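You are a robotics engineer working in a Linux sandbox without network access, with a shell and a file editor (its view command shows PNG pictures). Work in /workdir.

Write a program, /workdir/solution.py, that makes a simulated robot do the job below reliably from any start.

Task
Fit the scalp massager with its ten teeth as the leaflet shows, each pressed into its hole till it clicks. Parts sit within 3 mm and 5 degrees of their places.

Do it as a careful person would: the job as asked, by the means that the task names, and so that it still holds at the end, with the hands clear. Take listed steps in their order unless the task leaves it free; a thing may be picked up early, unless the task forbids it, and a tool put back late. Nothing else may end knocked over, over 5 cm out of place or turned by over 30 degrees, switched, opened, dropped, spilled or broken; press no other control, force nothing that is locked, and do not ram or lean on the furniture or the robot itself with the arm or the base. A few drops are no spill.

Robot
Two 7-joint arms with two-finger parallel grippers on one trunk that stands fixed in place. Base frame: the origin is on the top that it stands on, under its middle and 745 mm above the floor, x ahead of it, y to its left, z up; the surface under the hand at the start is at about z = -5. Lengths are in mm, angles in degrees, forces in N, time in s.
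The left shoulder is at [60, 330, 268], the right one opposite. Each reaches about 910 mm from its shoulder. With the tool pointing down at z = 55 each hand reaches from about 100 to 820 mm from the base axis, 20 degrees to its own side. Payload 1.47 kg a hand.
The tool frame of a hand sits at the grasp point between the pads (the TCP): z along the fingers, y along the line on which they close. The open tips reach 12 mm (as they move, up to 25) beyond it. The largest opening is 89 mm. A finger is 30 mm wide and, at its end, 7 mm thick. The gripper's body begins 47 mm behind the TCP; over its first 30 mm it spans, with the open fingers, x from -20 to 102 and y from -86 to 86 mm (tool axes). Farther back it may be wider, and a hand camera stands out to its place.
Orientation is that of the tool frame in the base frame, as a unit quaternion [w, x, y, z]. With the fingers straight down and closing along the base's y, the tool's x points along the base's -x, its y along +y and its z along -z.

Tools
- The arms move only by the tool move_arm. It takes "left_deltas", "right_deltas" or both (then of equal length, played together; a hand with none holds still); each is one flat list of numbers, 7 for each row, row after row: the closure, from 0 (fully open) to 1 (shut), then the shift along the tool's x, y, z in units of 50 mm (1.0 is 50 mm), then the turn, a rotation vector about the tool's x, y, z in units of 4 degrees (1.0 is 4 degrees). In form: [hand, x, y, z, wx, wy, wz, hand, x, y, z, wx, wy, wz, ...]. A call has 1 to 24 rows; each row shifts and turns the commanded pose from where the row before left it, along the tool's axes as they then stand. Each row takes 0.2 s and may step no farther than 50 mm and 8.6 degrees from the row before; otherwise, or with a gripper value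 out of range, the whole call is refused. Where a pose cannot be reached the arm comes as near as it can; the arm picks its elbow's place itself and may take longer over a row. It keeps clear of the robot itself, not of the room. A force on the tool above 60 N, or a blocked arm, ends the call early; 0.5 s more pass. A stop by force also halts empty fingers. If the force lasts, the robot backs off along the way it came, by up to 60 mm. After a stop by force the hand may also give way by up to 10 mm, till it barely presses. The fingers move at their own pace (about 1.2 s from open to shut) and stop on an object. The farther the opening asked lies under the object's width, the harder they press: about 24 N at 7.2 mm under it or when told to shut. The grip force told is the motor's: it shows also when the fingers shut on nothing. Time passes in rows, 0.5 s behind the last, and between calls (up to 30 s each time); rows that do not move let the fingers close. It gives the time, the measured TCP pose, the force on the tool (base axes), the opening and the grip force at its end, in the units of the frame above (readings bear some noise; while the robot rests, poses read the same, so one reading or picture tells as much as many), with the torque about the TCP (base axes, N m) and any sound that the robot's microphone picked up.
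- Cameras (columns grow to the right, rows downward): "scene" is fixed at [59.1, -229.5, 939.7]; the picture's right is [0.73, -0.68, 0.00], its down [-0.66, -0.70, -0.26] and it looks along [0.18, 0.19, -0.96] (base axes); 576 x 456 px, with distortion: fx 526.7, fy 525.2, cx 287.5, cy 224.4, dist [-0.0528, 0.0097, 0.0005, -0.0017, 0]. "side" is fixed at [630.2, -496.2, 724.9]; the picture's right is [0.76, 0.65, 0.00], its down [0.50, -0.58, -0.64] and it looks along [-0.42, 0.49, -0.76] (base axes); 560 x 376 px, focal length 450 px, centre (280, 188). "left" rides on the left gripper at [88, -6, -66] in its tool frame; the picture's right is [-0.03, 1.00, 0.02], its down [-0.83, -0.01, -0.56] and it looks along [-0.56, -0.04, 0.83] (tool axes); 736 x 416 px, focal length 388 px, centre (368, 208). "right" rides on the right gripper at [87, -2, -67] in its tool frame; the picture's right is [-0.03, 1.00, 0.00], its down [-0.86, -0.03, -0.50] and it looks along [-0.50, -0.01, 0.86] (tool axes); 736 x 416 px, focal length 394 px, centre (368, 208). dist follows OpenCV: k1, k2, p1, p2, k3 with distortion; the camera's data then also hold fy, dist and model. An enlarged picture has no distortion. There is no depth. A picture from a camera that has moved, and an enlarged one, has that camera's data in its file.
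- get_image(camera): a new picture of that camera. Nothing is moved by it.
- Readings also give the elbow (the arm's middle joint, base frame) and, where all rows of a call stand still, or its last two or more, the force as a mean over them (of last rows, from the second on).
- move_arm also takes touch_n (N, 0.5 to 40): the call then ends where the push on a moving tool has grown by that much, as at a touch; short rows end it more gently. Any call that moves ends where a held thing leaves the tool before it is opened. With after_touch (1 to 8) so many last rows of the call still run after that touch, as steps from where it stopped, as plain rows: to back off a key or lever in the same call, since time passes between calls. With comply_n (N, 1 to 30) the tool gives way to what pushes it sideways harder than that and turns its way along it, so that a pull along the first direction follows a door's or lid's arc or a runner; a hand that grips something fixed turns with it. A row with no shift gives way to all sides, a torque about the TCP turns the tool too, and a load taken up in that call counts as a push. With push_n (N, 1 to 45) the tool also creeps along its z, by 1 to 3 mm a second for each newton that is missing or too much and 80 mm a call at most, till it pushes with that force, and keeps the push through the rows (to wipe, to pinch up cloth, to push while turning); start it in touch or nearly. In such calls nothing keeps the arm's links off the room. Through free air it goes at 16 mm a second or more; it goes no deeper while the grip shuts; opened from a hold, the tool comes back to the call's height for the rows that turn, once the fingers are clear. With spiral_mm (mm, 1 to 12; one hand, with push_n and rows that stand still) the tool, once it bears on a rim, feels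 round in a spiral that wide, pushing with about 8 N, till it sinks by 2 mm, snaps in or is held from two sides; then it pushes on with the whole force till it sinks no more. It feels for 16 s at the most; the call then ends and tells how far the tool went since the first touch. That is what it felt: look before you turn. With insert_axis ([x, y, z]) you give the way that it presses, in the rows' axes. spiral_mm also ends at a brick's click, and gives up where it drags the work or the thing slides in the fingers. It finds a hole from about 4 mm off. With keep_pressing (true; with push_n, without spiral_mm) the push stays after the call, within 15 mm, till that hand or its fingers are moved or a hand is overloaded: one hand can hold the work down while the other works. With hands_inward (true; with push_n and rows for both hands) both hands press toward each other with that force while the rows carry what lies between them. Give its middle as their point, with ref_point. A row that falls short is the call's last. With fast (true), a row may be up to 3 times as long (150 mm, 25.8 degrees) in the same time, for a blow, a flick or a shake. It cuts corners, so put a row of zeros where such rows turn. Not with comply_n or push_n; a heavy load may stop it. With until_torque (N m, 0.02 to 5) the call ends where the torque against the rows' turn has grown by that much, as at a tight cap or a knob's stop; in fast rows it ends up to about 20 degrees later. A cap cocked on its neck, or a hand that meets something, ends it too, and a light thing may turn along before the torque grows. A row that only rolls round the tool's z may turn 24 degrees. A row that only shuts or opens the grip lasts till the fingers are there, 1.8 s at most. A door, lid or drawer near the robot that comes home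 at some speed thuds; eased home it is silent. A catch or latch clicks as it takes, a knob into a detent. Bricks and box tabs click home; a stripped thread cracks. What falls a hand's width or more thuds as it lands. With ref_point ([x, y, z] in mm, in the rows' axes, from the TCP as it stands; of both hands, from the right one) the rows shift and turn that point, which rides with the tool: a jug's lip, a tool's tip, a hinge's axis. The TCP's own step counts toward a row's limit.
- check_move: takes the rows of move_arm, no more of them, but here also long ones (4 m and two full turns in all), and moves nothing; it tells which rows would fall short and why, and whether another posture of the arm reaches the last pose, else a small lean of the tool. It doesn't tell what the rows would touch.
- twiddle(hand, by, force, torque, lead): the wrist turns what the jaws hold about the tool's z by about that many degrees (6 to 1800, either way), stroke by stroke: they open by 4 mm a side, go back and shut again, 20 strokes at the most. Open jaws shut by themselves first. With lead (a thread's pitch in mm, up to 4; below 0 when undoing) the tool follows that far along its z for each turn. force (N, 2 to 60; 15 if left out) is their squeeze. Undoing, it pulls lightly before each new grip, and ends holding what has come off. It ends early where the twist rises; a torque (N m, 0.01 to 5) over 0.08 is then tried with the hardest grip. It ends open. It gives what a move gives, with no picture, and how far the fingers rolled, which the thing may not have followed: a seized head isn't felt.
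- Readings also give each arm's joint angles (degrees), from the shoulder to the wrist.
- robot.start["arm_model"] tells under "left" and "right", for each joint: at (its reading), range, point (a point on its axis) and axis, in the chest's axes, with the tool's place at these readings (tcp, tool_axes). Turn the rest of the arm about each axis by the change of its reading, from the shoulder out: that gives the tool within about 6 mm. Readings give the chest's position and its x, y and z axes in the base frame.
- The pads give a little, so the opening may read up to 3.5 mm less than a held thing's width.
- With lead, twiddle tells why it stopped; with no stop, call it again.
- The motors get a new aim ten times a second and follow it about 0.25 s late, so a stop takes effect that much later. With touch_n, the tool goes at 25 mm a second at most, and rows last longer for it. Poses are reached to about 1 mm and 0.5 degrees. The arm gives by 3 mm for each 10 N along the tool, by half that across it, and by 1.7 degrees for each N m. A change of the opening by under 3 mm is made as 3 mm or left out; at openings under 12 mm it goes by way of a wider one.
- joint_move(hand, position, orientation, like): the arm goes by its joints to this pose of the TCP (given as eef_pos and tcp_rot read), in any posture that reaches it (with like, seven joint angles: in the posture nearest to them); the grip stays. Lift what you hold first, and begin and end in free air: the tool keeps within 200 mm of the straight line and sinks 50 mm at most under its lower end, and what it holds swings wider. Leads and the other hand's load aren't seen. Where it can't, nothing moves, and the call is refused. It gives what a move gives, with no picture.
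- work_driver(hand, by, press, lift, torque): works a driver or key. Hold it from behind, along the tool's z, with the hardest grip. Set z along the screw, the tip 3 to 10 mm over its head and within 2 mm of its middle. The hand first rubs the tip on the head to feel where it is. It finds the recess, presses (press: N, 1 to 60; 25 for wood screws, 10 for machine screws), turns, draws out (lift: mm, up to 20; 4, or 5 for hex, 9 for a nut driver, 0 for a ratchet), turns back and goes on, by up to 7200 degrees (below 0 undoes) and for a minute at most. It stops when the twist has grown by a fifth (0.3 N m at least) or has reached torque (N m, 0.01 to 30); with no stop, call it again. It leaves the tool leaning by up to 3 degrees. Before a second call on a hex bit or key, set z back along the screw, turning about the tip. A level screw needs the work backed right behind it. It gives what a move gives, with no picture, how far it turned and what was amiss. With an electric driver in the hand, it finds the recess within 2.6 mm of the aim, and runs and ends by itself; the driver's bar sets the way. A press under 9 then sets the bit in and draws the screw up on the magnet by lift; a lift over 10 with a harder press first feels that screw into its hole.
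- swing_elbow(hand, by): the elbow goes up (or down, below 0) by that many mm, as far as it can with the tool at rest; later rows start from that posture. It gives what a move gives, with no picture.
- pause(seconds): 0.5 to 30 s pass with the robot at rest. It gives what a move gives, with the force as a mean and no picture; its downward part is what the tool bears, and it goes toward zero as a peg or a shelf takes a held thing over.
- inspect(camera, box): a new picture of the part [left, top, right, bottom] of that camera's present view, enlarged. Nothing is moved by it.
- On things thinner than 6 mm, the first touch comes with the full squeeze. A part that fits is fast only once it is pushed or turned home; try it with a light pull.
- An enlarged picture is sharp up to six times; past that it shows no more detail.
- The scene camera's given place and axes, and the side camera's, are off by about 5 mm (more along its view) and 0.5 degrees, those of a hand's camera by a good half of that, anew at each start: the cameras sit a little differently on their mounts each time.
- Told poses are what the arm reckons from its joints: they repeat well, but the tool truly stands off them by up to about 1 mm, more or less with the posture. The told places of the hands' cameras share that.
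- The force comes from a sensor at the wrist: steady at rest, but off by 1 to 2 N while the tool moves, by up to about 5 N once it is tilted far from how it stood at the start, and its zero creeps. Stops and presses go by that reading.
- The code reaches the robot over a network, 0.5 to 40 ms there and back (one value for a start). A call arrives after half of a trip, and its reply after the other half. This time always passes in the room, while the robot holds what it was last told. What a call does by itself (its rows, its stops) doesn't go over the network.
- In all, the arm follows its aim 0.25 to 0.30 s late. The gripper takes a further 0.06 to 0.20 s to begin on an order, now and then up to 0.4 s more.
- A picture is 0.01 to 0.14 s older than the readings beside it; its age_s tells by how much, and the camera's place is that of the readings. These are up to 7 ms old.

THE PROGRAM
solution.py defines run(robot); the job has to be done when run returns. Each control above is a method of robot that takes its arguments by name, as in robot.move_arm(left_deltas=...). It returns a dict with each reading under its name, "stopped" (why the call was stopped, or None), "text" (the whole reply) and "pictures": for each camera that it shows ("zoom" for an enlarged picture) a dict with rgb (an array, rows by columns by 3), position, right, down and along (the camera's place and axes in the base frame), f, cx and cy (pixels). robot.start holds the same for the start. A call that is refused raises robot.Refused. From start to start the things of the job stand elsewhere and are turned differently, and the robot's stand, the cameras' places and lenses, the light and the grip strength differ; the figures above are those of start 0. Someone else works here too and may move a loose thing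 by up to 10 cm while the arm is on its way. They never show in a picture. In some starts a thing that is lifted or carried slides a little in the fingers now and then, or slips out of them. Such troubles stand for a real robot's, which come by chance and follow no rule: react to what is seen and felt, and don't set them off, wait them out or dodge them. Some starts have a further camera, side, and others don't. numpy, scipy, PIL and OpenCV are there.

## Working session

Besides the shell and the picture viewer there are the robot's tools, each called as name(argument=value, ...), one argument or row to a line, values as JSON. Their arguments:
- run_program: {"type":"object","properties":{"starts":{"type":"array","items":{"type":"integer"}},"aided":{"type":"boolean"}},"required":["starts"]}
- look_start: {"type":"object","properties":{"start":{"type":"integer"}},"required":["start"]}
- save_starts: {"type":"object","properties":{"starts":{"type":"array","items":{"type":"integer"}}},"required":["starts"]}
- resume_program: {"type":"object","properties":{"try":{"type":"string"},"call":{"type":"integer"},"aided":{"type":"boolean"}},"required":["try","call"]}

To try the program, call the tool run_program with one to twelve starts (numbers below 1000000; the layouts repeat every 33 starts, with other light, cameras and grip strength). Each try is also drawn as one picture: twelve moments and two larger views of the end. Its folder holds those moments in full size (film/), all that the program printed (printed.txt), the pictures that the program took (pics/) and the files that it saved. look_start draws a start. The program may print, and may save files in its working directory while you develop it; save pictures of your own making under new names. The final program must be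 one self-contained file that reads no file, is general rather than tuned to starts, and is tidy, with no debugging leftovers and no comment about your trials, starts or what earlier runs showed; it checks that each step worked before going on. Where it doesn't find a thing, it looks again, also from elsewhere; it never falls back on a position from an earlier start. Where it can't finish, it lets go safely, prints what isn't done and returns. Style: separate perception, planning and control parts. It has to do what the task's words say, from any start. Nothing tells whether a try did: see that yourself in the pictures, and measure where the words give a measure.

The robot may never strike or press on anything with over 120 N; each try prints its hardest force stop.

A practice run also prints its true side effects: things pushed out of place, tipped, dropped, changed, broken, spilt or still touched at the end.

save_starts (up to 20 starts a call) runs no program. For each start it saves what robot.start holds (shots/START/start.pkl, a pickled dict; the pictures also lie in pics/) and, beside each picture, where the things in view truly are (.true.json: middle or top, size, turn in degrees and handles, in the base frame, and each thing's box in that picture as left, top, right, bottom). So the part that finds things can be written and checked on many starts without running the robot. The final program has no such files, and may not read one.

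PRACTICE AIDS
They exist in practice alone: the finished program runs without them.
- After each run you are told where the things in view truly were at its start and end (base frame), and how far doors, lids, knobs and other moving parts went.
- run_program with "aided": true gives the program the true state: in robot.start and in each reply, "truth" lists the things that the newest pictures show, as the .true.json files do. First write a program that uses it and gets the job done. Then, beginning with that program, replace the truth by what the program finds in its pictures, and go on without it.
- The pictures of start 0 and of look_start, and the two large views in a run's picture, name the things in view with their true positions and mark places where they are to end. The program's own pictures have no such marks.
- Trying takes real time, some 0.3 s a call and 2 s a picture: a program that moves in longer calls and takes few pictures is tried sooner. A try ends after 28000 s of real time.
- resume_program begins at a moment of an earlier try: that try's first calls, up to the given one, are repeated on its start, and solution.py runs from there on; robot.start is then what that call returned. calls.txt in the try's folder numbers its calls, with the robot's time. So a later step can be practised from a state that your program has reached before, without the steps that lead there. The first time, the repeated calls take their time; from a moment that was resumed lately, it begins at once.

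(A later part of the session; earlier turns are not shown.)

```bash
cd /workdir; sed -n 330,621p src/70_job.py
```

```text
        self.clicked = set()

    def fit(self, kind, hole):
        """Fit one hole, trying again after setbacks; True once its tooth is home."""
        for _ in range(ATTEMPTS):
            try:
                if hole not in self.scene.massager.filled:
                    self.advance(kind, hole)
                if hole in self.scene.massager.filled:
                    self.press(hole)
                    self.mishaps.clear()
                    return True
            except Setback as setback:
                print(f"Hole {hole[1]} of the {hole[0]} row: {setback}.")
        return False

    def advance(self, kind, hole):
        """Bring a tooth one move nearer to standing in its hole."""
        massager = self.scene.massager
        self.check_load()
        if self.load is None:
            self.take(kind, hole)
        if self.load and not (self.load.pick.upright and self.stand_in(massager, hole)):
            self.put_aside(hole)

    # ---- taking a tooth

    def take(self, kind, hole):
        """Take a tooth of that kind, or else roll one to where it can be taken."""
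        scene = self.scene
        self.search(kind)
        if self.missing(kind) > 0: raise SystemExit("DEV missing " + kind)  # note(
        option = self.reach(self.loose_options(kind, hole), 38)
        if option:
            self.sight_lying(option)
            return self.roll(option) if isinstance(option, Roll) else self.take_lying(option)
        slots = {rack.seated(slot): (rack, slot) for rack in scene.racks
                 for slot in rack.filled if rack.filled[slot] == kind}
        pick = slots and self.reach(self.planner.standing_picks(list(slots), scene.massager, hole), 38)
        if not pick:
            raise Setback(f"no {kind} tooth is in reach")
        return self.take_standing(pick, *slots[pick.tooth])

    def loose_options(self, kind, hole):
        """Picks of the loose teeth of a kind, and rolls too if those are poor."""
        planner, teeth = self.planner, [tooth for tooth in self.scene.loose if tooth.kind == kind]
        options = [pick for tooth in teeth for pick in planner.lying_picks(
            tooth, lambda held: planner.insertion_cost(held, self.scene.massager, hole))]
        if self.mishaps or min([np.inf] + [pick.cost for pick in options]) > REGRASP_COST + 2.5:
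            options += [roll for tooth in teeth for roll in planner.rolls(tooth)]
        return options

    def take_standing(self, pick, rack, slot):
        rig, hand = self.rig, pick.hand
        if self.sight_holder(hand, rack, slot):
            tooth = rack.seated(slot)
            pick.pose = pick.pose + np.r_[tooth.middle - pick.tooth.middle, 0, 0, 0]
            pick.tooth = tooth
            self.edge_to(hand, raised(pick.pose, 22))
            blocked = rig.lower(hand, pick.pose, 2 * TOUCH_FORCE, 4)
            if not blocked and self.grip(pick, 2 * TOOTH_RADIUS * self.scene.scale):
                del rack.filled[slot]
                return self.lift()
            self.mishaps.append(pick)
            rig.shift(hand, 36 * UP)
        self.refind(rack)
        raise Setback("the tooth in the rack is not where it was")

    def sight_lying(self, option):
        """Measure a loose tooth from near by, and move the option's pose along with it."""
        scene, old = self.scene, option.tooth
        scene.loose.remove(old)
        self.last_seen = old.middle
        view = self.rig.close_up(option.hand, old.balls()[:, :3], 14)
        fit = view and fit_lying_tooth(view, old, 2.0, scene.teeth())
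        note("lying", fit and (Tooth(old.kind, fit.frame).middle, bearing(fit.frame.axis), fit.support, fit.count))
        if not fit or fit.support < 0.5 or fit.frame.axis @ old.frame.axis < 0.95:
            self.mishaps.append(option)
            raise Setback("the loose tooth is not where it was")
        option.tooth = Tooth(old.kind, fit.frame)
        turn = rotation(UP * wrap(bearing(fit.frame.axis) - bearing(old.frame.axis)))
        option.pose = pose_of(Frame(option.tooth.middle, turn).carry(Frame(-old.middle)).carry(
            frame_of(option.pose)))

    def roll(self, roll):
        """Rest the shut finger tips on a lying tooth and roll it along."""
        rig, hand, tooth = self.rig, roll.hand, roll.tooth
        self.edge_to(hand, raised(roll.pose, 20))
        if not rig.lower(hand, raised(roll.pose, 4), 2 * TOUCH_FORCE, 3):
            rig.lower(hand, raised(roll.pose, -4), TOUCH_FORCE, 0.6)
        note("crown", rig.pose(hand)[2] - roll.pose[2], rig.force(hand))
        if abs(rig.pose(hand)[2] - roll.pose[2]) < 3:
            rig.shift(hand, -1.2 * UP)
            note("pre", rig.force(hand))
            rig.shift(hand, 2 * roll.shift, 2.5, touch_n=10)
            note("rolled", (rig.pose(hand) - roll.pose)[:3], rig.force(hand))
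        else:
            self.mishaps.append(roll)
        middle = tooth.middle + (rig.pose(hand) - roll.pose)[:3] / 2
        rig.shift(hand, 40 * UP)
        self.confirm_loose_tooth(hand, self.scene.lying(tooth.kind, middle, bearing(tooth.frame.axis)))

    def take_lying(self, pick):
        rig, scene, hand, tooth = self.rig, self.scene, pick.hand, pick.tooth
        self.edge_to(hand, raised(pick.pose, 26))
        if not rig.lower(hand, raised(pick.pose, 4), 2 * TOUCH_FORCE, 3):
            rig.lower(hand, raised(pick.pose, -3), TOUCH_FORCE, 0.6)
        note("ground", rig.pose(hand)[2] - pick.pose[2], rig.force(hand))
        if rig.pose(hand)[2] - pick.pose[2] < 2.5:
            endwise = abs(pick.held.frame.axis[1]) > 0.7
            width = tooth.length if endwise else 2 * TOOTH_RADIUS * scene.scale
            rig.shift(hand, (1.0 + max(tip_reach(width) - tip_reach(pick.opening), 0)) * UP)
            if self.grip(pick, width):
                return self.lift()
        self.mishaps.append(pick)
        rig.shift(hand, 40 * UP)
        raise Setback("the fingers did not get the loose tooth")

    def grip(self, pick, width):
        """Shut the fingers; they open again unless they hold something of that width."""
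        rig, hand = self.rig, pick.hand
        rig.set_opening(hand, 0)
        note("grip", rig.opening(hand), width, rig.force(hand), (rig.pose(hand) - pick.pose)[:3])
        if abs(rig.opening(hand) + PAD_GIVE - width) > 2.5:
            rig.set_opening(hand, pick.opening)
            return False
        pick.pose = rig.pose(hand)
        self.load = Load(pick, pick.held, rig.opening(hand))
        return True

    def lift(self):
        self.rig.shift(self.load.pick.hand, 24 * UP, 6)
        self.check_load()

    def check_load(self):
        """Make sure that the tooth is still between the fingers."""
        if self.load and self.rig.opening(self.load.pick.hand) < 0.6 * self.load.width:
            self.last_seen, self.load = self.carried()[0].middle, None
            raise Setback("the tooth slipped out of the fingers")

    def measure_load(self):
        """See how the tooth sits in the fingers now."""
        self.check_load()
        load, hand = self.load, self.load.pick.hand
        view = self.rig.close_up(hand, self.carried()[0].balls()[:, :3], 11)
        fit = fit_held_tooth(view, load.held, load.pick.pinch)
        frame = view.tool.relative(fit.frame)
        note("held", frame.origin, frame.origin - load.held.frame.origin, turn_between(load.held.frame.axis, frame.axis), fit.support, fit.count)
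        if fit.support > 0.62:
            swing = np.linalg.norm(turn_between(load.held.frame.axis, frame.axis))
            load.held = Tooth(load.held.kind, frame)
            if swing > 6:
                raise Setback("the tooth has swung in the fingers")

    # ---- putting it down

    def stand_in(self, holder, hole):
        """Stand the held tooth in a hole and let go; False if no pose allows it."""
        rig, hand = self.rig, self.load.pick.hand
        tallest = max([0] + [TOOTH_LENGTH[kind] - PEG_LENGTH for kind in holder.filled.values()])
        option = self.reach(self.planner.options(
            hand, rig.joints(hand), *self.planner.insertions(self.load.held, holder, hole)),
            (tallest + FREE_DEPTH) * self.scene.scale + 22)
        if option is None:
            return False

        def above(height):
            return upright_poses(self.load.held, holder.mouth(hole) + height * UP, option.pose[3])[0]

        clicks = rig.clicks
        self.measure_load()
        self.expect_holder(hand, holder, hole)
        for aside in np.vstack([np.zeros((2, 3)), 1.4 * heading([0, 180, 90, 270])]):
            self.edge_to(hand, above(13))
            self.measure_load()
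            self.expect_holder(hand, holder, hole)
            mouth = above(0) + np.r_[aside, 0, 0, 0]
            self.edge_to(hand, raised(mouth, 3))
            depth = self.feel_down(hand, mouth)
            self.check_load()
            if 4.5 < depth < PEG_LENGTH * self.scene.scale + 2.5:
                rig.set_opening(hand, RELEASE_OPENING)
                holder.filled[hole], self.load = self.load.held.kind, None
                if holder is self.scene.massager and rig.clicks > clicks:
                    self.clicked.add(hole)
                rig.shift(hand, 40 * UP)
                return True
            rig.shift(hand, (depth + 4) * UP)
        self.mishaps.append(option)
        raise Setback("the peg did not find its hole")

    def feel_down(self, hand, mouth):
        """Sink from a hole's mouth until the peg stops; gives how deep it got."""
        rig, depth = self.rig, -np.inf
        bottom = raised(mouth, -PEG_LENGTH * self.scene.scale - 4)
        for _ in range(3):
            rig.lower(hand, bottom, TOUCH_FORCE + 1)
            before, depth = depth, mouth[2] - rig.pose(hand)[2]
            note("depth", depth, rig.force(hand), (rig.pose(hand) - mouth)[:2])
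            if depth > 5.5 or depth < max(before, 0) + 0.7:
                break
            bottom[:2] = rig.pose(hand)[:2]
        return depth

    def put_aside(self, hole):
        """Stand the held tooth in a rack, or else lay it on the table."""
        if self.load.pick.upright:
            for rack in self.scene.racks:
                if any(slot not in rack.filled and self.stand_in(rack, slot) for slot in rack.holes):
                    return
        self.lay_down(hole)

    def lay_down(self, hole):
        """Lay the held tooth on the table, where it can be taken at a slant."""
        rig, load, hand = self.rig, self.load, self.load.pick.hand
        lean = rotation(-load.pick.pose[3] * UP) @ np.r_[load.pick.pose[4:], 0]
        axis = rotation(lean) @ FINGERS_DOWN @ load.held.frame.axis
        opening = load.width + 12
        for share in (1.0, 0.8, 0.6, 0.3, 0.0):
            levelled = lean + share * turn_between(axis, heading(bearing(axis + [0.3, 0, 0] * axis[2:])))
            option = self.reach(self.planner.resting_places(
                hand, rig.joints(hand), load.held, levelled, opening, self.scene.massager, hole), 25)
            if option:
                break
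        else:
            raise Setback("there is no place to lay the tooth down")
        self.check_load()
        if not rig.lower(hand, raised(option.pose, 8), TOUCH_FORCE, 3):
            rig.lower(hand, raised(option.pose, -4), TOUCH_FORCE, 0.7)
        rig.shift(hand, 0.6 * UP)
        tooth = self.carried()[0]
        rig.set_opening(hand, opening)
        self.load = None
        rig.shift(hand, 40 * UP)
        self.confirm_loose_tooth(hand, self.scene.lying(tooth.kind, tooth.middle, bearing(tooth.frame.axis)))
        self.last_seen = tooth.middle

    # ---- pressing it home

    def press(self, hole):
        """Press on a standing tooth with the shut finger tips until it clicks."""
        rig, massager = self.rig, self.scene.massager
        tooth = massager.seated(hole)
        option = self.reach([option for hand in HANDS
                             for option in self.planner.presses(hand, rig.joints(hand), tooth)], 28)
        if option is None:
            raise Setback("the tooth's top is out of reach")
        hand = option.hand
        self.expect_holder(hand, massager, hole)
        top = option.pose + np.r_[massager.seated(hole).middle - tooth.middle, 0, 0, 0]
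        self.edge_to(hand, raised(top, 12))
        rest, clicks = rig.force(hand), rig.clicks
        touched = rig.lower(hand, raised(top, -4), TOUCH_FORCE)
        note("top", touched, (rig.pose(hand) - top)[:3])
        found = touched and rig.pose(hand)[2] - top[2] < 6
        proud = self.push(hand, top, rest, clicks) if found else np.inf
        rig.shift(hand, 28 * UP)
        if not found:
            del massager.filled[hole]
            self.refind(massager)
            raise Setback("the tooth does not stand in its hole")
        if rig.clicks > clicks:
            self.clicked.add(hole)
        elif hole not in self.clicked:
            self.mishaps.append(option)
            raise Setback("the tooth did not click")

    def push(self, hand, top, rest, clicks):
        """Push down in steps, against the arm's sideways give, until a click or the full force."""
        rig, pushed = self.rig, np.zeros(3)
        for _ in range(24):
            force = rig.force(hand) - rest
            note("  F", force, rig.pose(hand)[:3] - top[:3], rig.clicks - clicks)
            if rig.clicks > clicks or force[2] > PRESS_FORCE - 3 or rig.pose(hand)[2] < top[2] - 6:
                break
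            depth = min(2.5, 0.3 * (PRESS_FORCE - force[2]))
            drift = rig.pose(hand)[:2] - top[:2] - 0.15 * force[:2]
            step = np.r_[pushed[:2] * depth / (4 - pushed[2]) - 0.6 * drift, -depth]
            rig.shift(hand, step)
            pushed += step
        proud = rig.pose(hand)[2] - top[2]
        rig.shift(hand, -pushed, 4)
        return proud


def run(robot):
    job = Job(robot)
    job.survey()
    for kind, holes in LEAFLET_STEPS:
        for hole in holes:
            if not job.fit(kind, hole):
                return
```

```bash
cd /workdir; cat src/20_view.py src/30_find.py
```

```text
# ======================================================================
# Perception: pictures and outline fitting
# ======================================================================

class View:
    """One picture with its camera."""

    def __init__(self, picture):
        self.rgb = np.asarray(picture["rgb"], np.float32)
        self.size = np.array(self.rgb.shape[1::-1])
        self.camera = Frame(picture["position"], np.column_stack(
            [picture["right"], picture["down"], picture["along"]]))
        self.focal = np.array([picture["f"], picture.get("fy") or picture["f"]], float)
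        self.centre = np.array([picture["cx"], picture["cy"]], float) - 0.5
        self.distortion = picture.get("dist")
        self.blocked = np.zeros(self.rgb.shape[:2], np.uint8)
        self.white = np.ones(3)
        self.tool = None

    def project(self, points):
        p = self.camera.into(points)
        depth = np.maximum(p[..., 2], 1.0)
        x, y = p[..., 0] / depth, p[..., 1] / depth
        if self.distortion is not None:
            k1, k2, p1, p2, k3 = self.distortion
            r = np.minimum(x * x + y * y, 2.0)
            g = 1 + r * (k1 + r * (k2 + r * k3))
            x, y = (x * g + 2 * p1 * x * y + p2 * (r + 2 * x * x),
                    y * g + p1 * (r + 2 * y * y) + 2 * p2 * x * y)
        return np.clip(np.stack([x, y], -1) * self.focal + self.centre, -2e4, 2e4)

    def pixels_per_mm(self, point):
        return self.focal[0] / max(self.camera.into(point)[2], 1.0)

    def cover(self, solids, margin=0):
        """Mask of the pixels that convex solids (point sets) take up."""
        mask = np.zeros_like(self.blocked)
        for solid in solids:
            if self.camera.into(solid)[:, 2].max() > 20:
                hull = cv2.convexHull(np.round(self.project(solid)).astype(np.int32))
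                cv2.fillConvexPoly(mask, hull, 1)
                if margin:
                    cv2.polylines(mask, [hull], True, 1, 2 * int(math.ceil(margin)))
        return mask

    def sees(self, pixels, mask=None):
        """Which pixel positions lie in the picture and are not masked."""
        mask = self.blocked if mask is None else mask
        index = np.round(pixels).astype(int)
        inside = np.all((index >= 2) & (index < self.size - 2), -1)
        index = np.clip(index, 0, self.size - 1)
        return inside & (mask[index[..., 1], index[..., 0]] == 0)

    def sample(self, pixels, blur=0.0):
        """White-balanced colours at a two-dimensional array of pixel positions."""
        rgb = cv2.GaussianBlur(self.rgb, (0, 0), blur) if blur > 0.3 else self.rgb
        colours = cv2.remap(rgb, pixels.astype(np.float32), None, cv2.INTER_LINEAR,
                            borderMode=cv2.BORDER_REPLICATE)
        return colours / self.white.astype(np.float32)


@dataclass
class Contour:
    """Points of a model's outline in one view, in the model's own frame.

    The tangents run clockwise in the picture; contrast is the colour direction
    in which the inside differs from the outside, or zero if that is unknown.
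    """
    view: View
    points: np.ndarray
    tangents: np.ndarray
    contrast: np.ndarray
    mask: np.ndarray

    def part(self, chosen):
        return replace(self, points=self.points[chosen], tangents=self.tangents[chosen])


def silhouette(view, frame, solids, spacing, contrast, mask):
    """The outline of a union of convex solids, sampled every spacing mm."""
    hulls = []
    for solid in solids:
        pixels = view.project(frame.out(solid)).astype(np.float32)
        order = cv2.convexHull(pixels, returnPoints=False).ravel()
        order = np.append(order, order[0])
        hulls.append((solid[order], pixels[order]))
    step = max(spacing * view.pixels_per_mm(frame.origin), 2.0)
    points, tangents = [], []
    for solid, pixels in hulls:
        length = np.append(0, np.cumsum(np.linalg.norm(np.diff(pixels, axis=0), axis=1)))
        at = np.arange(step / 2, length[-1], max(step, length[-1] / 400))
        side = np.searchsorted(length, at) - 1
        share = (at - length[side]) / (length[side + 1] - length[side])
        tangent = solid[side + 1] - solid[side]
        point = solid[side] + share[:, None] * tangent
        seen = view.project(frame.out(point))
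        keep = view.sees(seen, mask)
        for _, other in hulls:
            if other is not pixels:
                keep &= np.array([cv2.pointPolygonTest(other, tuple(p), True) < -1.5
                                  for p in seen], bool)
        points.append(point[keep])
        tangents.append(unit(tangent[keep]))
    return Contour(view, np.vstack(points), np.vstack(tangents), contrast, mask)


def edges_across(contour, pixels, normals, reach):
    """Offsets (px) and strengths (0 to 1) of the clearest edges on each normal."""
    offsets = np.arange(-reach, reach + 1.0)
    line = pixels[:, None] + offsets[None, :, None] * normals[:, None]
    beside = normals[:, None, ::-1] * [1, -1]
    strips = np.array([contour.view.sample(line + k * beside) for k in (-2, -1, 0, 1, 2)])
    colour = ndimage.gaussian_filter1d(strips.mean(0), 1.1, axis=1)
    slope = np.gradient(colour, axis=1)
    slant = ndimage.gaussian_filter1d(strips[3:].mean(0) - strips[:2].mean(0), 1.1, axis=1) / 3
    steep = np.linalg.norm(slope @ EDGE_COLOURS, axis=-1)
    clear = (steep - 0.7 * np.linalg.norm(slant @ EDGE_COLOURS, axis=-1)) / (colour.mean(-1) + 25)
    clear = np.maximum(clear, 0) ** 2
    strength = clear / (clear + FAINT_EDGE ** 2)
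    strength *= np.where(slope @ contour.contrast > 0, 0.25, 1.0)
    strength *= contour.view.sees(line, contour.mask)
    before, here, after = steep[:, :-2], steep[:, 1:-1], steep[:, 2:]
    strength = strength[:, 1:-1] * ((here > before) & (here >= after))
    where = offsets[1:-1] + np.clip(
        0.5 * (after - before) / np.maximum(2 * here - before - after, 1e-6), -1, 1)
    best = np.argsort(-strength, axis=1)[:, :6]
    return np.take_along_axis(where, best, 1), np.take_along_axis(strength, best, 1)


@dataclass
class Fit:
    frame: Frame
    support: float      # share of the visible outline that lies on a clear edge
    parts: list         # the same for each contour
    count: int          # number of outline points in sight


def fit_outline(outline, guess, free, starts=150):
    """Move a model within its freedoms until its outline lies on picture edges.

    outline(frame) gives the model's contours. The first round tries many
    starting points on a linearised model; the later ones polish the best.
    """
    state = np.zeros(len(free))
    fit = Fit(guess, 0.0, [], 0)
    for spread, tries in ((1.0, starts), (0.2, starts // 5 + 1), (0.0, 1)):
        frame = guess.moved(state @ free)
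        nudged = [guess.moved((state + 0.01 * e) @ free) for e in np.eye(len(free))]
        slopes, places, strengths, widths, owner = [], [], [], [], []
        contours = outline(frame)
        for index, c in enumerate(contours):
            if len(c.points) == 0:
                continue
            pixels = c.view.project(frame.out(c.points))
            ahead = c.view.project(frame.out(c.points + 0.05 * c.tangents))
            normals = unit(ahead - pixels)[:, ::-1] * [1, -1]
            slope = np.stack([np.sum((c.view.project(f.out(c.points)) - pixels) * normals, 1)
                              for f in nudged], 1) / 0.01
            reach = int(min(7 + 2.2 * spread * np.linalg.norm(slope, axis=1).max(), 160))
            place, strength = edges_across(c, pixels, normals, reach)
            slopes.append(slope)
            places.append(place)
            strengths.append(strength)
            widths += [0.7 + 0.08 * c.view.pixels_per_mm(frame.origin)] * len(pixels)
            owner += [index] * len(pixels)
        if len(owner) < 6:
            return Fit(guess, 0.0, [0.0] * len(contours), len(owner))
        slope, place, strength = np.vstack(slopes), np.vstack(places), np.vstack(strengths)
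        width, owner = np.array(widths), np.array(owner)
        steps = spread * np.random.default_rng(0).normal(size=(tries, len(free)))
        steps[0] = 0
        loose = spread * np.linalg.norm(slope, axis=1)
        for slack in (0.3, 0.2, 0.12, 0.06, 0.03, 0.0, 0.0, 0.0):
            sigma = width + slack * loose
            miss = (place - (steps @ slope.T)[..., None]) / sigma[:, None]
            match = strength * np.exp(-0.5 * miss ** 2)
            nearest = match.argmax(-1)
            match = match.max(-1)
            weighted = (0.2 * match / sigma ** 2)[:, None, :] * slope.T
            target = place[np.arange(len(place)), nearest]
            steps = np.linalg.solve(weighted @ slope + np.eye(len(free)),
                                    weighted @ target[..., None] - state[:, None])[..., 0]
        best = np.argmax(match.mean(1) - 0.004 * np.sum((state + steps) ** 2, 1))
        state = state + steps[best]
        parts = [float(match[best][owner == i].mean()) if np.any(owner == i) else 0.0
                 for i in range(len(contours))]
        fit = Fit(guess.moved(state @ free), float(match[best].mean()), parts, len(owner))
    return fit


# ======================================================================
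# Perception: finding things by their colour and shape
# ======================================================================

def tints(colours):
    """Log ratios red to green and green to blue, and log brightness."""
    log = np.log(colours + 6.0)
    return log[..., 0] - log[..., 1], log[..., 1] - log[..., 2], log.mean(-1)


def ramp(value, zero, one):
    return np.clip((value - zero) / (one - zero), 0, 1).astype(np.float32)


def white_balance(view):
    """The camera's colour cast, from the commonest tint: that of the grey table."""
    log = np.log(cv2.blur(view.rgb, (5, 5))[::6, ::6][view.blocked[::6, ::6] == 0] + 1.0)
    log = log[log.mean(1) >= np.percentile(log.mean(1), 15)]
    tint = log - log.mean(1, keepdims=True)
    mode = np.median(tint, 0)
    for width in (0.1, 0.06, 0.04, 0.04):
        mode = np.average(tint, 0, np.exp(-np.sum((tint - mode) ** 2, 1) / width ** 2) + 1e-12)
    return np.exp(mode)


def woodiness(colours):
    red, yellow, _ = tints(colours)
    return ramp(red + yellow, 0.2, 0.45) * ramp(yellow, 0.05, 0.16) * ramp(red, -0.02, 0.08)


def greenness(colours):
    red, yellow, _ = tints(colours)
    return ramp(red, -0.14, -0.3) * ramp(yellow, -0.3, -0.15)


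class TopView:
    """A picture redrawn on a level plane; rows run along y and columns along x."""

    def __init__(self, view, centre, half, step):
        span = np.arange(-half, half + step / 2, step)
        self.step = step
        self.points = np.stack([*np.meshgrid(span, span), np.zeros((len(span),) * 2)], -1) + centre
        self.pixels = view.project(self.points)
        self.seen = view.sees(self.pixels)
        self.colours = view.sample(self.pixels, min(0.4 * step * view.pixels_per_mm(centre), 3))

    def stencil(self, yaw, box, inner=None):
        """Averaging kernel for a rectangle turned by yaw, less any inner ones."""
        low, high = np.array(box)[:, :2]
        radius = int(np.hypot(*np.maximum(-low, high)) / self.step) + 1
        span = np.arange(-radius, radius + 1) * self.step
        local = np.stack(np.meshgrid(span, span), -1) @ rotation(UP * yaw)[:2, :2]
        kernel = np.all((local >= low) & (local <= high), -1)
        for low, high in inner or ():
            kernel &= ~np.all((local >= low[:2]) & (local <= high[:2]), -1)
        return (kernel / max(kernel.sum(), 1)).astype(np.float32)

    def mean(self, values, yaw, box, inner=None):
        return cv2.filter2D(values.astype(np.float32), -1, self.stencil(yaw, box, inner),
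                            borderType=cv2.BORDER_CONSTANT)

    def peaks(self, score_at, yaws, count, apart):
        """The best (score, point, yaw) of a score map that depends on the yaw."""
        scores = np.array([score_at(yaw) for yaw in yaws])
        best, found = scores.max(0), []
        for _ in range(count):
            row, column = np.unravel_index(best.argmax(), best.shape)
            point = self.points[row, column]
            found.append((float(best[row, column]), point, yaws[scores[:, row, column].argmax()]))
            best[np.linalg.norm(self.points - point, axis=-1) < apart] = -9
        return found


def leaflet_solids(scene):
    return [scene.leaflet.out(corners(LEAFLET_BOX))] if scene.leaflet else []


def spot_massager(view, scene, centre, half, step):
    """Score and rough frame of the best paddle of wood, on green if possible."""
    height = scene.table + (MASSAGER_HEIGHT + MAT_HEIGHT) * scene.scale
    top = TopView(view, [centre[0], centre[1], height - 7], half, step)
    wood, green = woodiness(top.colours) * top.seen, greenness(top.colours) * top.seen
    head, handle, around, *clear = scene.scale * np.array([
        ((-100, -22), (12, 22)), ((20, -11), (100, 11)), ((-120, -44), (120, 44)),
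        ((-110, -28), (26, 28)), ((26, -17), (110, 17))])

    def score_at(yaw):
        return (0.35 * top.mean(wood - green, yaw, head) + 0.25 * top.mean(wood - green, yaw, handle)
                + top.mean(0.4 * green - 0.8 * wood, yaw, around, clear))

    score, point, yaw = top.peaks(score_at, np.arange(-180, 180, 4), 1, 0)[0]
    return score, Frame.flat(point[0], point[1], height, yaw, scene.scale)


def spot_mat(view, scene):
    """(frame, box) of the green mat, or None."""
    height = scene.table + MAT_HEIGHT * scene.scale
    top = TopView(view, [*scene.massager.frame.origin[:2], height], 240, 1.0)
    green = cv2.morphologyEx(np.uint8((greenness(top.colours) > 0.5) & top.seen),
                             cv2.MORPH_OPEN, np.ones((7, 7)))
    _, labels, stats, _ = cv2.connectedComponentsWithStats(green)
    green = (labels > 0) & (stats[labels, cv2.CC_STAT_AREA] > 1200)
    if green.sum() < 6000:
        return None
    (x, y), (length, width), yaw = cv2.minAreaRect(top.points[green][:, :2].astype(np.float32))
    return Frame.flat(x, y, height, yaw), ((-length / 2, -width / 2, -5), (length / 2, width / 2, 0))


def spot_racks(view, scene, centre, half, step):
    """Rough frames of rack-sized wooden blocks, the clearest first."""
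    height = scene.table + RACK_HEIGHT * scene.scale
    top = TopView(view, [centre[0], centre[1], height - 8], half, step)
    known = view.cover(leaflet_solids(scene) + scene.massager.corners())
    wood = woodiness(top.colours) * view.sees(top.pixels, known | view.blocked)
    inside, edge, around = (scene.scale * np.array([(-62 - d, -37 - d), (62 + d, 37 + d)])
                            for d in (0, 6, 20))
    found = top.peaks(lambda yaw: top.mean(wood, yaw, inside) - top.mean(wood, yaw, around, [edge]),
                      np.arange(0, 180, 4), 2, 100)
    return [Frame.flat(point[0], point[1], height, yaw, scene.scale)
            for score, point, yaw in found if score > 0.4]


def spot_leaflet(views, scene):
    """Score and frame of the leaflet, from the pattern of its brown figures."""
    marks = (LEAFLET_FIGURES[:, None] + [(-22, 3, 0), (0, 0, 0), (22, -4, 0)]).reshape(-1, 3)
    blank = (LEAFLET_FIGURES[:, None] + [(-20, -28, 0), (15, -32, 0), (36, 30, 0)]).reshape(-1, 3)
    lean = rotation([LEAFLET_SLOPE, 0, 0])
    pattern = np.vstack([marks, blank]) @ lean.T
    maps = []
    for view in views:
        red, yellow, _ = tints(cv2.blur(view.rgb, (3, 3)) / view.white)
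        maps.append(ramp(red + yellow, 0.12, 0.4) * ramp(red, -0.02, 0.08) * (view.blocked == 0))

    def scores(states, blur):
        turned = pattern @ np.swapaxes(rotation(states[:, 2:3] * UP), 1, 2)
        points = turned * states[:, 3, None, None] + np.c_[
            states[:, :2], np.full(len(states), scene.table)][:, None]
        total = np.zeros(len(states))
        for view, brown in zip(views, maps):
            pixels = view.project(points)
            size = view.focal[0] / np.linalg.norm(points.mean((0, 1)) - view.camera.origin)
            value = cv2.remap(cv2.GaussianBlur(brown, (0, 0), blur * size),
                              pixels.astype(np.float32), None, cv2.INTER_LINEAR)
            figures = value.reshape(len(states), 2, -1, 3).mean(-1)
            total += np.sqrt(np.maximum(figures[:, 0] - figures[:, 1], 0)).mean(1)
        return total

    paddle = scene.massager.frame
    x, y, yaw = grid(np.arange(-300, 301, 14), np.arange(-300, 301, 14), np.arange(-60, 61, 6))
    facing = paddle.yaw if wrap(paddle.yaw) < 0 else paddle.yaw - 180
    states = np.c_[x + paddle.origin[0], y + paddle.origin[1], yaw + facing, np.ones(len(x))]
    states = states[np.sum(np.c_[x, y] * heading(yaw + facing + 90)[:, :2], 1) > 30]
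    noise = np.random.default_rng(0).normal(size=(100, 1, 4)) * [7, 7, 2.5, 0.03]
    for blur, spread in ((8, 1.0), (6, 0.7), (5, 0.4), (5, 0.2)):
        best = states[np.argsort(-scores(states, blur))[:20]]
        states = (best + spread * noise).reshape(-1, 4)
        states[:, 3] = np.clip(states[:, 3], 0.9, 1.1)
    score = scores(states, 5)
    x, y, yaw, scale = states[score.argmax()]
    return float(score.max()), Frame.flat(x, y, scene.table, yaw, scale).carry(Frame([0, 0, 0], lean))
```

```bash
cd /workdir; cat src/40_measure.py; cat dev/rl.py dev/off.py dev/sm.py dev/show.py; ls runs 2>/dev/null | tail -20; ls
```

```text
# ======================================================================
# Perception: measuring things
# ======================================================================

TOOTH_CONTRAST = {"short": ANY_COLOUR, "medium": REDDER + 0.3 * DARKER, "long": DARKER}
LEVEL = np.eye(3)[:2]


def fit_fingers(view):
    """Where the wide open fingers seem to be; any offset is the camera's own."""
    edges = np.array([((-14.3, 44.4, -2), (-14.3, 44.4, 8)), ((-11, 44.4, 10.95), (10, 44.4, 10.95)),
                      ((15, 47.2, 11), (15, 50.6, 11)), ((15.95, 51.4, 9), (15.95, 51.4, -4))])
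    edges = np.vstack([edges, edges[:, ::-1] * [1, -1, 1]])
    points = np.vstack([np.linspace(a, b, 10) for a, b in edges])
    tangents = np.repeat(unit(edges[:, 1] - edges[:, 0]), 10, 0)
    contour = Contour(view, points, tangents, DARKER, np.zeros_like(view.blocked))
    return fit_outline(lambda frame: [contour], view.tool, freedoms(3 * np.eye(3)))


def hidden(view, teeth):
    """Mask of what the hand and these teeth hide."""
    mask = view.blocked
    for tooth in teeth:
        mask = mask | view.cover(tooth.solids(), min(0.8 * view.pixels_per_mm(tooth.middle), 20))
    return mask


def fit_holder(views, holder, free, others=(), holes=True, starts=150):
    """Fit the massager or a rack by its outline, its empty holes and its teeth."""
    empty = [rings([(0, holder.bore)], at) for hole, at in holder.holes.items()
             if holes and hole not in holder.filled]
    standing = [tooth_solids(kind)[1] + holder.holes[hole] - PEG_LENGTH * UP
                for hole, kind in holder.filled.items()]

    def outline(frame):
        teeth = replace(holder, frame=frame).teeth()
        contours = []
        for view in views:
            mask = hidden(view, teeth + list(others))
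            contours.append(silhouette(view, frame, holder.body, 3.0, REDDER, mask))
            if empty:
                contours.append(silhouette(view, frame, empty, 0.7, DARKER, mask))
            if standing:
                contours.append(silhouette(view, frame, standing, 2.5, ANY_COLOUR,
                                           hidden(view, others)))
        return contours

    return fit_outline(outline, holder.frame, free, starts)


def fit_tooth(views, tooth, free, others=(), starts=150):
    solids, contrast = tooth_solids(tooth.kind), TOOTH_CONTRAST[tooth.kind]
    masks = [hidden(view, others) for view in views]
    return fit_outline(lambda frame: [silhouette(view, frame, solids, 0.6, contrast, mask)
                                      for view, mask in zip(views, masks)],
                       tooth.frame, free, starts)


def pivots(tooth, point, turns):
    """Freedoms that turn a tooth about a point other than its tip."""
    return np.array([[*np.cross(np.radians(turn), tooth.frame.origin - point), *turn, 0]
                     for turn in turns])


def fit_lying_tooth(view, tooth, slack, others=()):
    """Fit a tooth that lies flat, trying its peg at either end."""
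    flipped = Tooth(tooth.kind, Frame.along(tooth.below_top(0), tooth.frame.axis * [-1, -1, 1],
                                            tooth.frame.scale))
    flipped.frame.origin[2] = tooth.frame.origin[2]
    fits = []
    for guess in (tooth, flipped):
        free = np.vstack([freedoms([*slack * LEVEL, 0.4 * UP]),
                          pivots(guess, guess.middle, [2.5 * slack * UP])])
        fits.append(fit_tooth([view], guess, free, others))
    return max(fits, key=lambda fit: fit.support)


def fit_held_tooth(view, held, pinch):
    """Fit a tooth between the pads; its ends tell if it has slid or swung about the pinch."""
    y, pinch, solids = view.tool.axes[:, 1], view.tool.out(pinch), tooth_solids(held.kind)

    def outline(frame):
        whole = silhouette(view, frame, solids, 0.3, ANY_COLOUR, view.blocked)
        peg, top = whole.points[:, 2] < PEG_LENGTH + 1, whole.points[:, 2] > TOOTH_LENGTH[held.kind] - 3
        sides = ~peg & ~top & (np.arange(len(peg)) % 8 == 0)
        return [whole.part(peg), whole.part(top), whole.part(sides)]

    best, best_score = None, 0.0
    for swing, slack in [(0, 0.7)] + [(swing, 2.7) for swing in (0, -8, 8, -17, 17, -28, 28, -42, 42)]:
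        trust = 1 / (0.87 + 0.18 * slack + abs(swing) / 40)
        if best_score > 0.85 * trust:
            break
        swung = Frame(pinch, rotation(swing * y)).carry(Frame(-pinch)).carry(view.tool)
        guess = Tooth(held.kind, swung.carry(held.frame))
        across = np.cross(guess.frame.axis, y)
        free = np.vstack([freedoms([slack * guess.frame.axis, 0.4 * across, 0.4 * y]),
                          pivots(guess, pinch, [0.7 * slack ** 2 * y, 0.5 * across])])
        fit = fit_outline(outline, guess.frame, free, 200)
        score = trust * (fit.parts[0] + 0.1) * (fit.parts[1] + 0.2)
        if score > best_score:
            best, best_score = fit, score
    return best


def median_tints(view, points):
    pixels = view.project(points)
    pixels = pixels[view.sees(pixels)]
    return np.median(np.array(tints(view.sample(pixels[None])[0])), 1) if len(pixels) > 4 else None


def top_support(view, tooth, mask):
    """How well the outline of a tooth's round top shows where it should."""
    body = tooth_solids(tooth.kind)[1:]

    def outline(frame):
        whole = silhouette(view, frame, body, 0.4, ANY_COLOUR, mask)
        return [whole.part(whole.points[:, 2] > TOOTH_LENGTH[tooth.kind] - 2.7)]

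    return fit_outline(outline, tooth.frame, freedoms(0.7 * LEVEL), 20).support


def read_hole(view, holder, hole):
    """Evidence, by shape and colour, for what a hole holds: a kind of tooth or None."""
    at, frame = holder.holes[hole], holder.frame
    rim = [rings([(0, holder.bore)], at)]
    evidence = {kind: top_support(view, holder.seated(hole, kind), view.blocked) for kind in TOOTH_LENGTH}
    evidence[None] = fit_outline(lambda f: [silhouette(view, f, rim, 0.5, DARKER, view.blocked)],
                                 frame, freedoms(0.7 * LEVEL), 20).support
    wood = median_tints(view, frame.out(np.vstack([rings([(0, 9)], h) for h in holder.holes.values()])))
    above = median_tints(view, frame.out(rings([(z, 1.5) for z in range(12, 27, 2)], at)))
    if wood is not None and above is not None:
        red, _, light = above - wood
        redness, darkness = ramp(red, 0.12, 0.3), ramp(light, -0.4, -0.75)
        evidence["medium"] += 0.5 * redness
        evidence["long"] += 0.5 * (1 - redness) * darkness
        for kind in ("short", None):
            evidence[kind] += 0.3 * (1 - redness) * (1 - darkness)
    return evidence


def identify_rack(view, guess, scene, others=()):
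    """The rack near a rough frame, with its teeth; None if it does not show clearly."""
    rack = Rack(guess)
    frame = fit_holder([view], rack, freedoms(4 * LEVEL, [4 * UP]), others, holes=False).frame
    choices = []
    for turn in (0, 180):
        rack.frame = Frame.flat(*frame.origin, frame.yaw + turn, scene.scale)
        readings = [read_hole(view, rack, slot) for slot in rack.holes]
        choices.append(([max(reading.values()) for reading in readings], rack.frame,
                        [max(reading, key=reading.get) for reading in readings]))
    evidence, rack.frame, kinds = max(choices, key=lambda choice: sum(choice[0]))
    rack.filled = {slot: kind for slot, kind in enumerate(kinds) if kind and evidence[slot] > 0.6}
    fit = fit_holder([view], rack, freedoms(1.5 * LEVEL, [1.5 * UP]), others)
    rack.frame = fit.frame
    note("rack", fit.frame.origin, kinds, fit.parts, evidence, [sum(c[0]) for c in choices])
    return rack if np.median(evidence) > 0.75 and fit.support > 0.4 else None


def tooth_likeness(kind, colours, table_light):
    red, yellow, light = tints(colours)
    if kind == "medium":
        return ramp(red, 0.25, 0.45) * ramp(red - yellow, 0.05, 0.25)
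    if kind == "long":
        return ramp(light - table_light, -0.45, -0.8) * ramp(red, -0.25, -0.1) * ramp(red, 0.55, 0.4)
    return (ramp(red + yellow, 0.1, 0.24) * ramp(yellow, 0.03, 0.1) * ramp(red, 0.38, 0.26)
            * ramp(light - table_light, -0.6, -0.3))


def spot_loose_teeth(view, scene, centre, kind, hiding):
    """Rough places of teeth of one kind that lie about, the likeliest first."""
    radius = TOOTH_RADIUS * scene.scale
    half = TOOTH_LENGTH[kind] * scene.scale / 2
    top = TopView(view, [centre[0], centre[1], scene.table + radius], 300, 1.25)
    known = hiding + leaflet_solids(scene) + [s for tooth in scene.teeth() for s in tooth.solids()]
    if kind == "short":
        known += [solid for rack in scene.racks for solid in rack.corners()]
        known += [scene.massager.frame.out(solid) for solid in massager_solids()]
    free = view.sees(top.pixels, view.cover(known, 1) | view.blocked)
    light = np.uint8(40 * tints(top.colours)[2])
    likeness = tooth_likeness(kind, top.colours, cv2.medianBlur(light, 41) / 40) * free
    around = [((-half, 8), (half, 13)), ((-half, -13), (half, -8)),
              ((half + 3, -4), (half + 10, 4)), ((-half - 10, -4), (-half - 3, 4))]

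    def score_at(yaw):
        outside = [top.mean(likeness, yaw, box) for box in around]
        return (top.mean(likeness, yaw, ((1 - half, -3.8), (half - 1, 3.8)))
                - 0.5 * np.max(outside, 0) - 0.5 * np.mean(outside, 0))

    teeth = []
    for score, point, yaw in top.peaks(score_at, np.arange(0, 180, 7.5), 4, 12):
        sight = view.camera.origin - point
        for rise in scene.scale * np.array([MASSAGER_HEIGHT + MAT_HEIGHT, RACK_HEIGHT, MAT_HEIGHT, 0]):
            middle = point + sight * rise / sight[2]
            if scene.ground(middle) > scene.table + rise - 2:
                break
        if score > 0.3:
            axis = heading(yaw, -1.2)
            note("candidate", kind, score, middle, yaw)
            teeth.append(Tooth(kind, Frame.along(middle - half * axis, axis, scene.scale)))
    return teeth


from off import *
class Run:
    def __init__(s,name):
        r,st=name.split('_'); s.d='/workdir/runs/%03d_start%s'%(int(r),st)
        s.calls,s.views=pickle.load(open(s.d+'/calls.pkl','rb'))
    def view(s,n,cam=None):
        (n,cam),=[k for k in s.views if k[0]==n and cam in (None,k[1])]
        m=pickle.loads(s.views[n,cam]); pic=dict(m['pic'],rgb=cv2.imread('%s/v%03d_%s.png'%(s.d,n,cam))[...,::-1].copy())
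        v=View(pic); v.camera=Frame(m['origin'],v.camera.axes); v.white=m['white']; v.name=cam
        if m['tool']:
            v.tool=Frame(*m['tool']); v.opening=m['opening']
            v.blocked=v.cover([v.tool.out(corners(b)) for b in hand_boxes(m['opening'])[:4]],2)
        return v
    def tool(s,n,hand):
        while hand+'_eef_pos' not in s.calls[n][2]: n-=1
        r=s.calls[n][2]; w,x,y,z=r[hand+'_tcp_rot']
        return Frame(r[hand+'_eef_pos'],Rotation.from_quat([x,y,z,w]).as_matrix())
    def truth(s,n,name='tooth'):
        return [t for t in s.calls[n][2].get('truth') or [] if name in t['name'] and 'rack' not in t['name'].replace(name,'',name!='tooth')]
def overlay(v,solids_cols,gamma=0.7):
    im=np.uint8(255*(v.rgb[...,::-1]/255)**gamma).copy()
    for solids,col in solids_cols:
        for so in solids:
            cv2.polylines(im,[cv2.convexHull(np.int32(v.project(so)*16))],True,col,1,cv2.LINE_AA,4)
    return im
from mont import mont
import sys,time; sys.path.insert(0,'/workdir/dev')
from sol import *
import sol
sol.note=lambda *a:None
import builtins; print=builtins.print
from truth import truth,start,starts
np.set_printoptions(precision=1,suppress=True,linewidth=200)
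import pickle,os,glob,json
RACK_SLOTS=np.array(list(Rack.holes.values()),float)
def _massager(s,sc):
    f=f'/workdir/dev/cache/m{s}.pkl'
    if not os.path.exists(f):
        os.makedirs('/workdir/dev/cache',exist_ok=True)
        vs=[View(p) for p in start(s)['pictures'].values()]
        for v in vs: v.white=white_balance(v)
        (score,fr),v=max(((spot_massager(v,sc,(320,0),640,5),v) for v in vs),key=lambda a:a[0][0])
        score,fr=spot_massager(v,sc,fr.origin,160,1.5)
        pickle.dump((fr.origin[:2],fr.yaw),open(f,'wb'))
    return pickle.load(open(f,'rb'))
def scene_of(s,things=None):
    T=things or truth(s); st=start(s)
    chest=np.array(st['chest position'],float)
    arms={h:Arm(h,st['arm_model'][h],chest) for h in HANDS}
    sc=Scene()
    teeth=[t for t in T if 'wooden tooth' in t['name']]
    up=[t for t in teeth if t['tilt']<20]
    k=sc.scale=float(np.mean([t['size'][2]/TOOTH_LENGTH[t['name'].split()[0]] for t in up]))
    sc.table=float(np.median([t['foot_top_z'][0] for t in up]))-10*k
    m=[t for t in T if 'massager' in t['name']]
    xy,yaw=(m[0]['centre'][:2],m[0]['yaw']) if m else _massager(s,sc)
    sc.massager=Massager(Frame.flat(*xy,sc.table+20*k,yaw,k))
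    sc.work=Frame.flat(*xy,0,yaw)
    sc.mat=(Frame.flat(*xy,sc.table+4*k,yaw),((-125,-56,-5),(125,56,0)))
    for t in T:
        if t['name']=='leaflet':
            q=t['size'][0]/420; c=np.array(t['centre'])-heading(t['yaw']+90)*t['size'][1]/2
            sc.leaflet=Frame.flat(c[0],c[1],sc.table,t['yaw'],q).carry(Frame([0,0,0],rotation([60,0,0])))
    for sign in (-1,1):
        own=[u for u in up if sign*sc.massager.frame.into(u['centre'])[0]>110]
        P=np.array([u['centre'][:2] for u in own]); best=None
        for perm in itertools.permutations(range(5),len(own)):
            Q=RACK_SLOTS[list(perm),:2]*k; a=(P-P.mean(0))@[1,1j]; b=(Q-Q.mean(0))@[1,1j]
            z=np.sum(a*np.conj(b)); z/=abs(z); e=np.abs(a-z*b).max(); o=P.mean(0)@[1,1j]-z*(Q.mean(0)@[1,1j])
            e+=3*abs(np.cos(np.angle(z)-np.radians(yaw)))+min([1]+[abs(o-complex(*t['centre'][:2]))/30 for t in T if t['name']=='tooth rack'])+abs(sc.massager.frame.into([o.real,o.imag,0])[1])/500
            if best is None or e<best[0]: best=(e,perm,o,z)
        e,perm,o,z=best
        sc.racks.append(Rack(Frame.flat(o.real,o.imag,sc.table+19*k,np.degrees(np.angle(z)),k),{h:u['name'].split()[0] for h,u in zip(perm,own)}))
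    sc.work=Frame.flat(*xy,0,bearing(sc.racks[1].frame.origin-sc.racks[0].frame.origin))
    for u in teeth:
        if u['tilt']>60:
            def err(t):
                e=0
                for f in glob.glob(f'/workdir/shots/{s}/pics/*.true.json'):
                    v=View(st['pictures'][f.split('_')[-1].split('.')[0]])
                    for w in json.load(open(f))['things']:
                        if w.get('centre')==u['centre'] and 'box' in w:
                            px=v.project(np.vstack(t.solids())); b=np.array(w['box'])
                            e+=np.abs(px.max(0)-px.min(0)-(b[2:]-b[:2])).sum()
                return e
            sc.loose.append(min((sc.lying(u['name'].split()[0],np.array(u['centre']),u['yaw']+d) for d in (0,90)),key=err))
    return sc,Planner(arms,sc),st

def draw(sc,P,c,half=110,px=1.0,title=''):
    n=int(2*half*px); im=np.full((n,n,3),235,np.uint8)
    def poly(p,col): 
        q=((np.asarray(p)[:,:2]-c[:2])[:,::-1]*-px+n/2); cv2.fillConvexPoly(im,cv2.convexHull(np.int32(q*16)),col,cv2.LINE_AA,4)
    for f,b in P.plates: poly(f.out(corners(b)),(90,90,90)); poly(f.out(rings([(0,63)])),(200,200,200));poly(f.out(rings([(0,50)])),(255,255,255))
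    poly(sc.mat[0].out(corners(sc.mat[1])),(90,150,60))
    for h in sc.holders():
        for k,col in zip(h.corners()[::-1],((70,130,170),(100,170,210))): poly(k,col)
    if sc.leaflet: poly(sc.leaflet.out([(-210,0,0),(210,0,0),(-210,300,0),(210,300,0)]),(255,200,200))
    for t in sc.teeth():
        for so in t.solids(): poly(so,dict(short=(255,0,0),medium=(0,0,200),long=(0,0,0))[t.kind])
    return im
import sys,glob,re,pickle
for d in sorted(glob.glob('/workdir/runs/%03d_*'%int(sys.argv[1])),key=lambda d:int(d.split('start')[1])):
    L=open(d+'/log.txt').read().split('\n'); ev=[]
    for l in L:
        if '!!' in l:
            m=re.sub(r'Hole (\d) of the (\w)\w+ row: (the )?',r'\2\1 ',l.replace('!! ',''))[:int(sys.argv[2]) if len(sys.argv)>2 else 62]
            if not ev or ev[-1].split(' ',1)[1][:40]!=m.split(' ',1)[1][:40]: ev.append(m)
    print(d.split('start')[1],'snaps',sum('heard' in l and 'snap' in l for l in L),'grips',sum(' grip ' in l for l in L),'rolls',sum(' crown ' in l for l in L),L[-2],'CRASH' if any('Traceback' in l for l in L) else '','|',' | '.join(ev[:7]))
import sys,glob,os
sys.path.insert(0,'/workdir/dev')
from mont import *
# show.py RUN_START cols scale names...
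r,s=sys.argv[1].split('_')
d='/workdir/runs/%03d_start%s'%(int(r),s)
n=sys.argv[4:]
def f(k):
    if k.isdigit(): k='v%03d_'%int(k)
    c=glob.glob(f'{d}/{k}.png') or glob.glob(f'{d}/pics/{k}_*.png') or glob.glob(f'{d}/{k}*.png')
    return c[0]
if os.path.exists('/workdir/dev/m.png'): os.remove('/workdir/dev/m.png')
mont([np.uint8(255*(cv2.imread(f(k))/255)**0.7) for k in n],'/workdir/dev/m.png',int(sys.argv[2]),float(sys.argv[3]),n)
012_start4
012_start5
013_start2
014_start2
015_start1
015_start2
015_start3
015_start4
015_start5
015_start6
015_start7
015_start8
016_start10
016_start12
016_start13
016_start15
016_start18
016_start27
016_start4
016_start7
dev
pics
runs
shots
solution.py
src
start0
```

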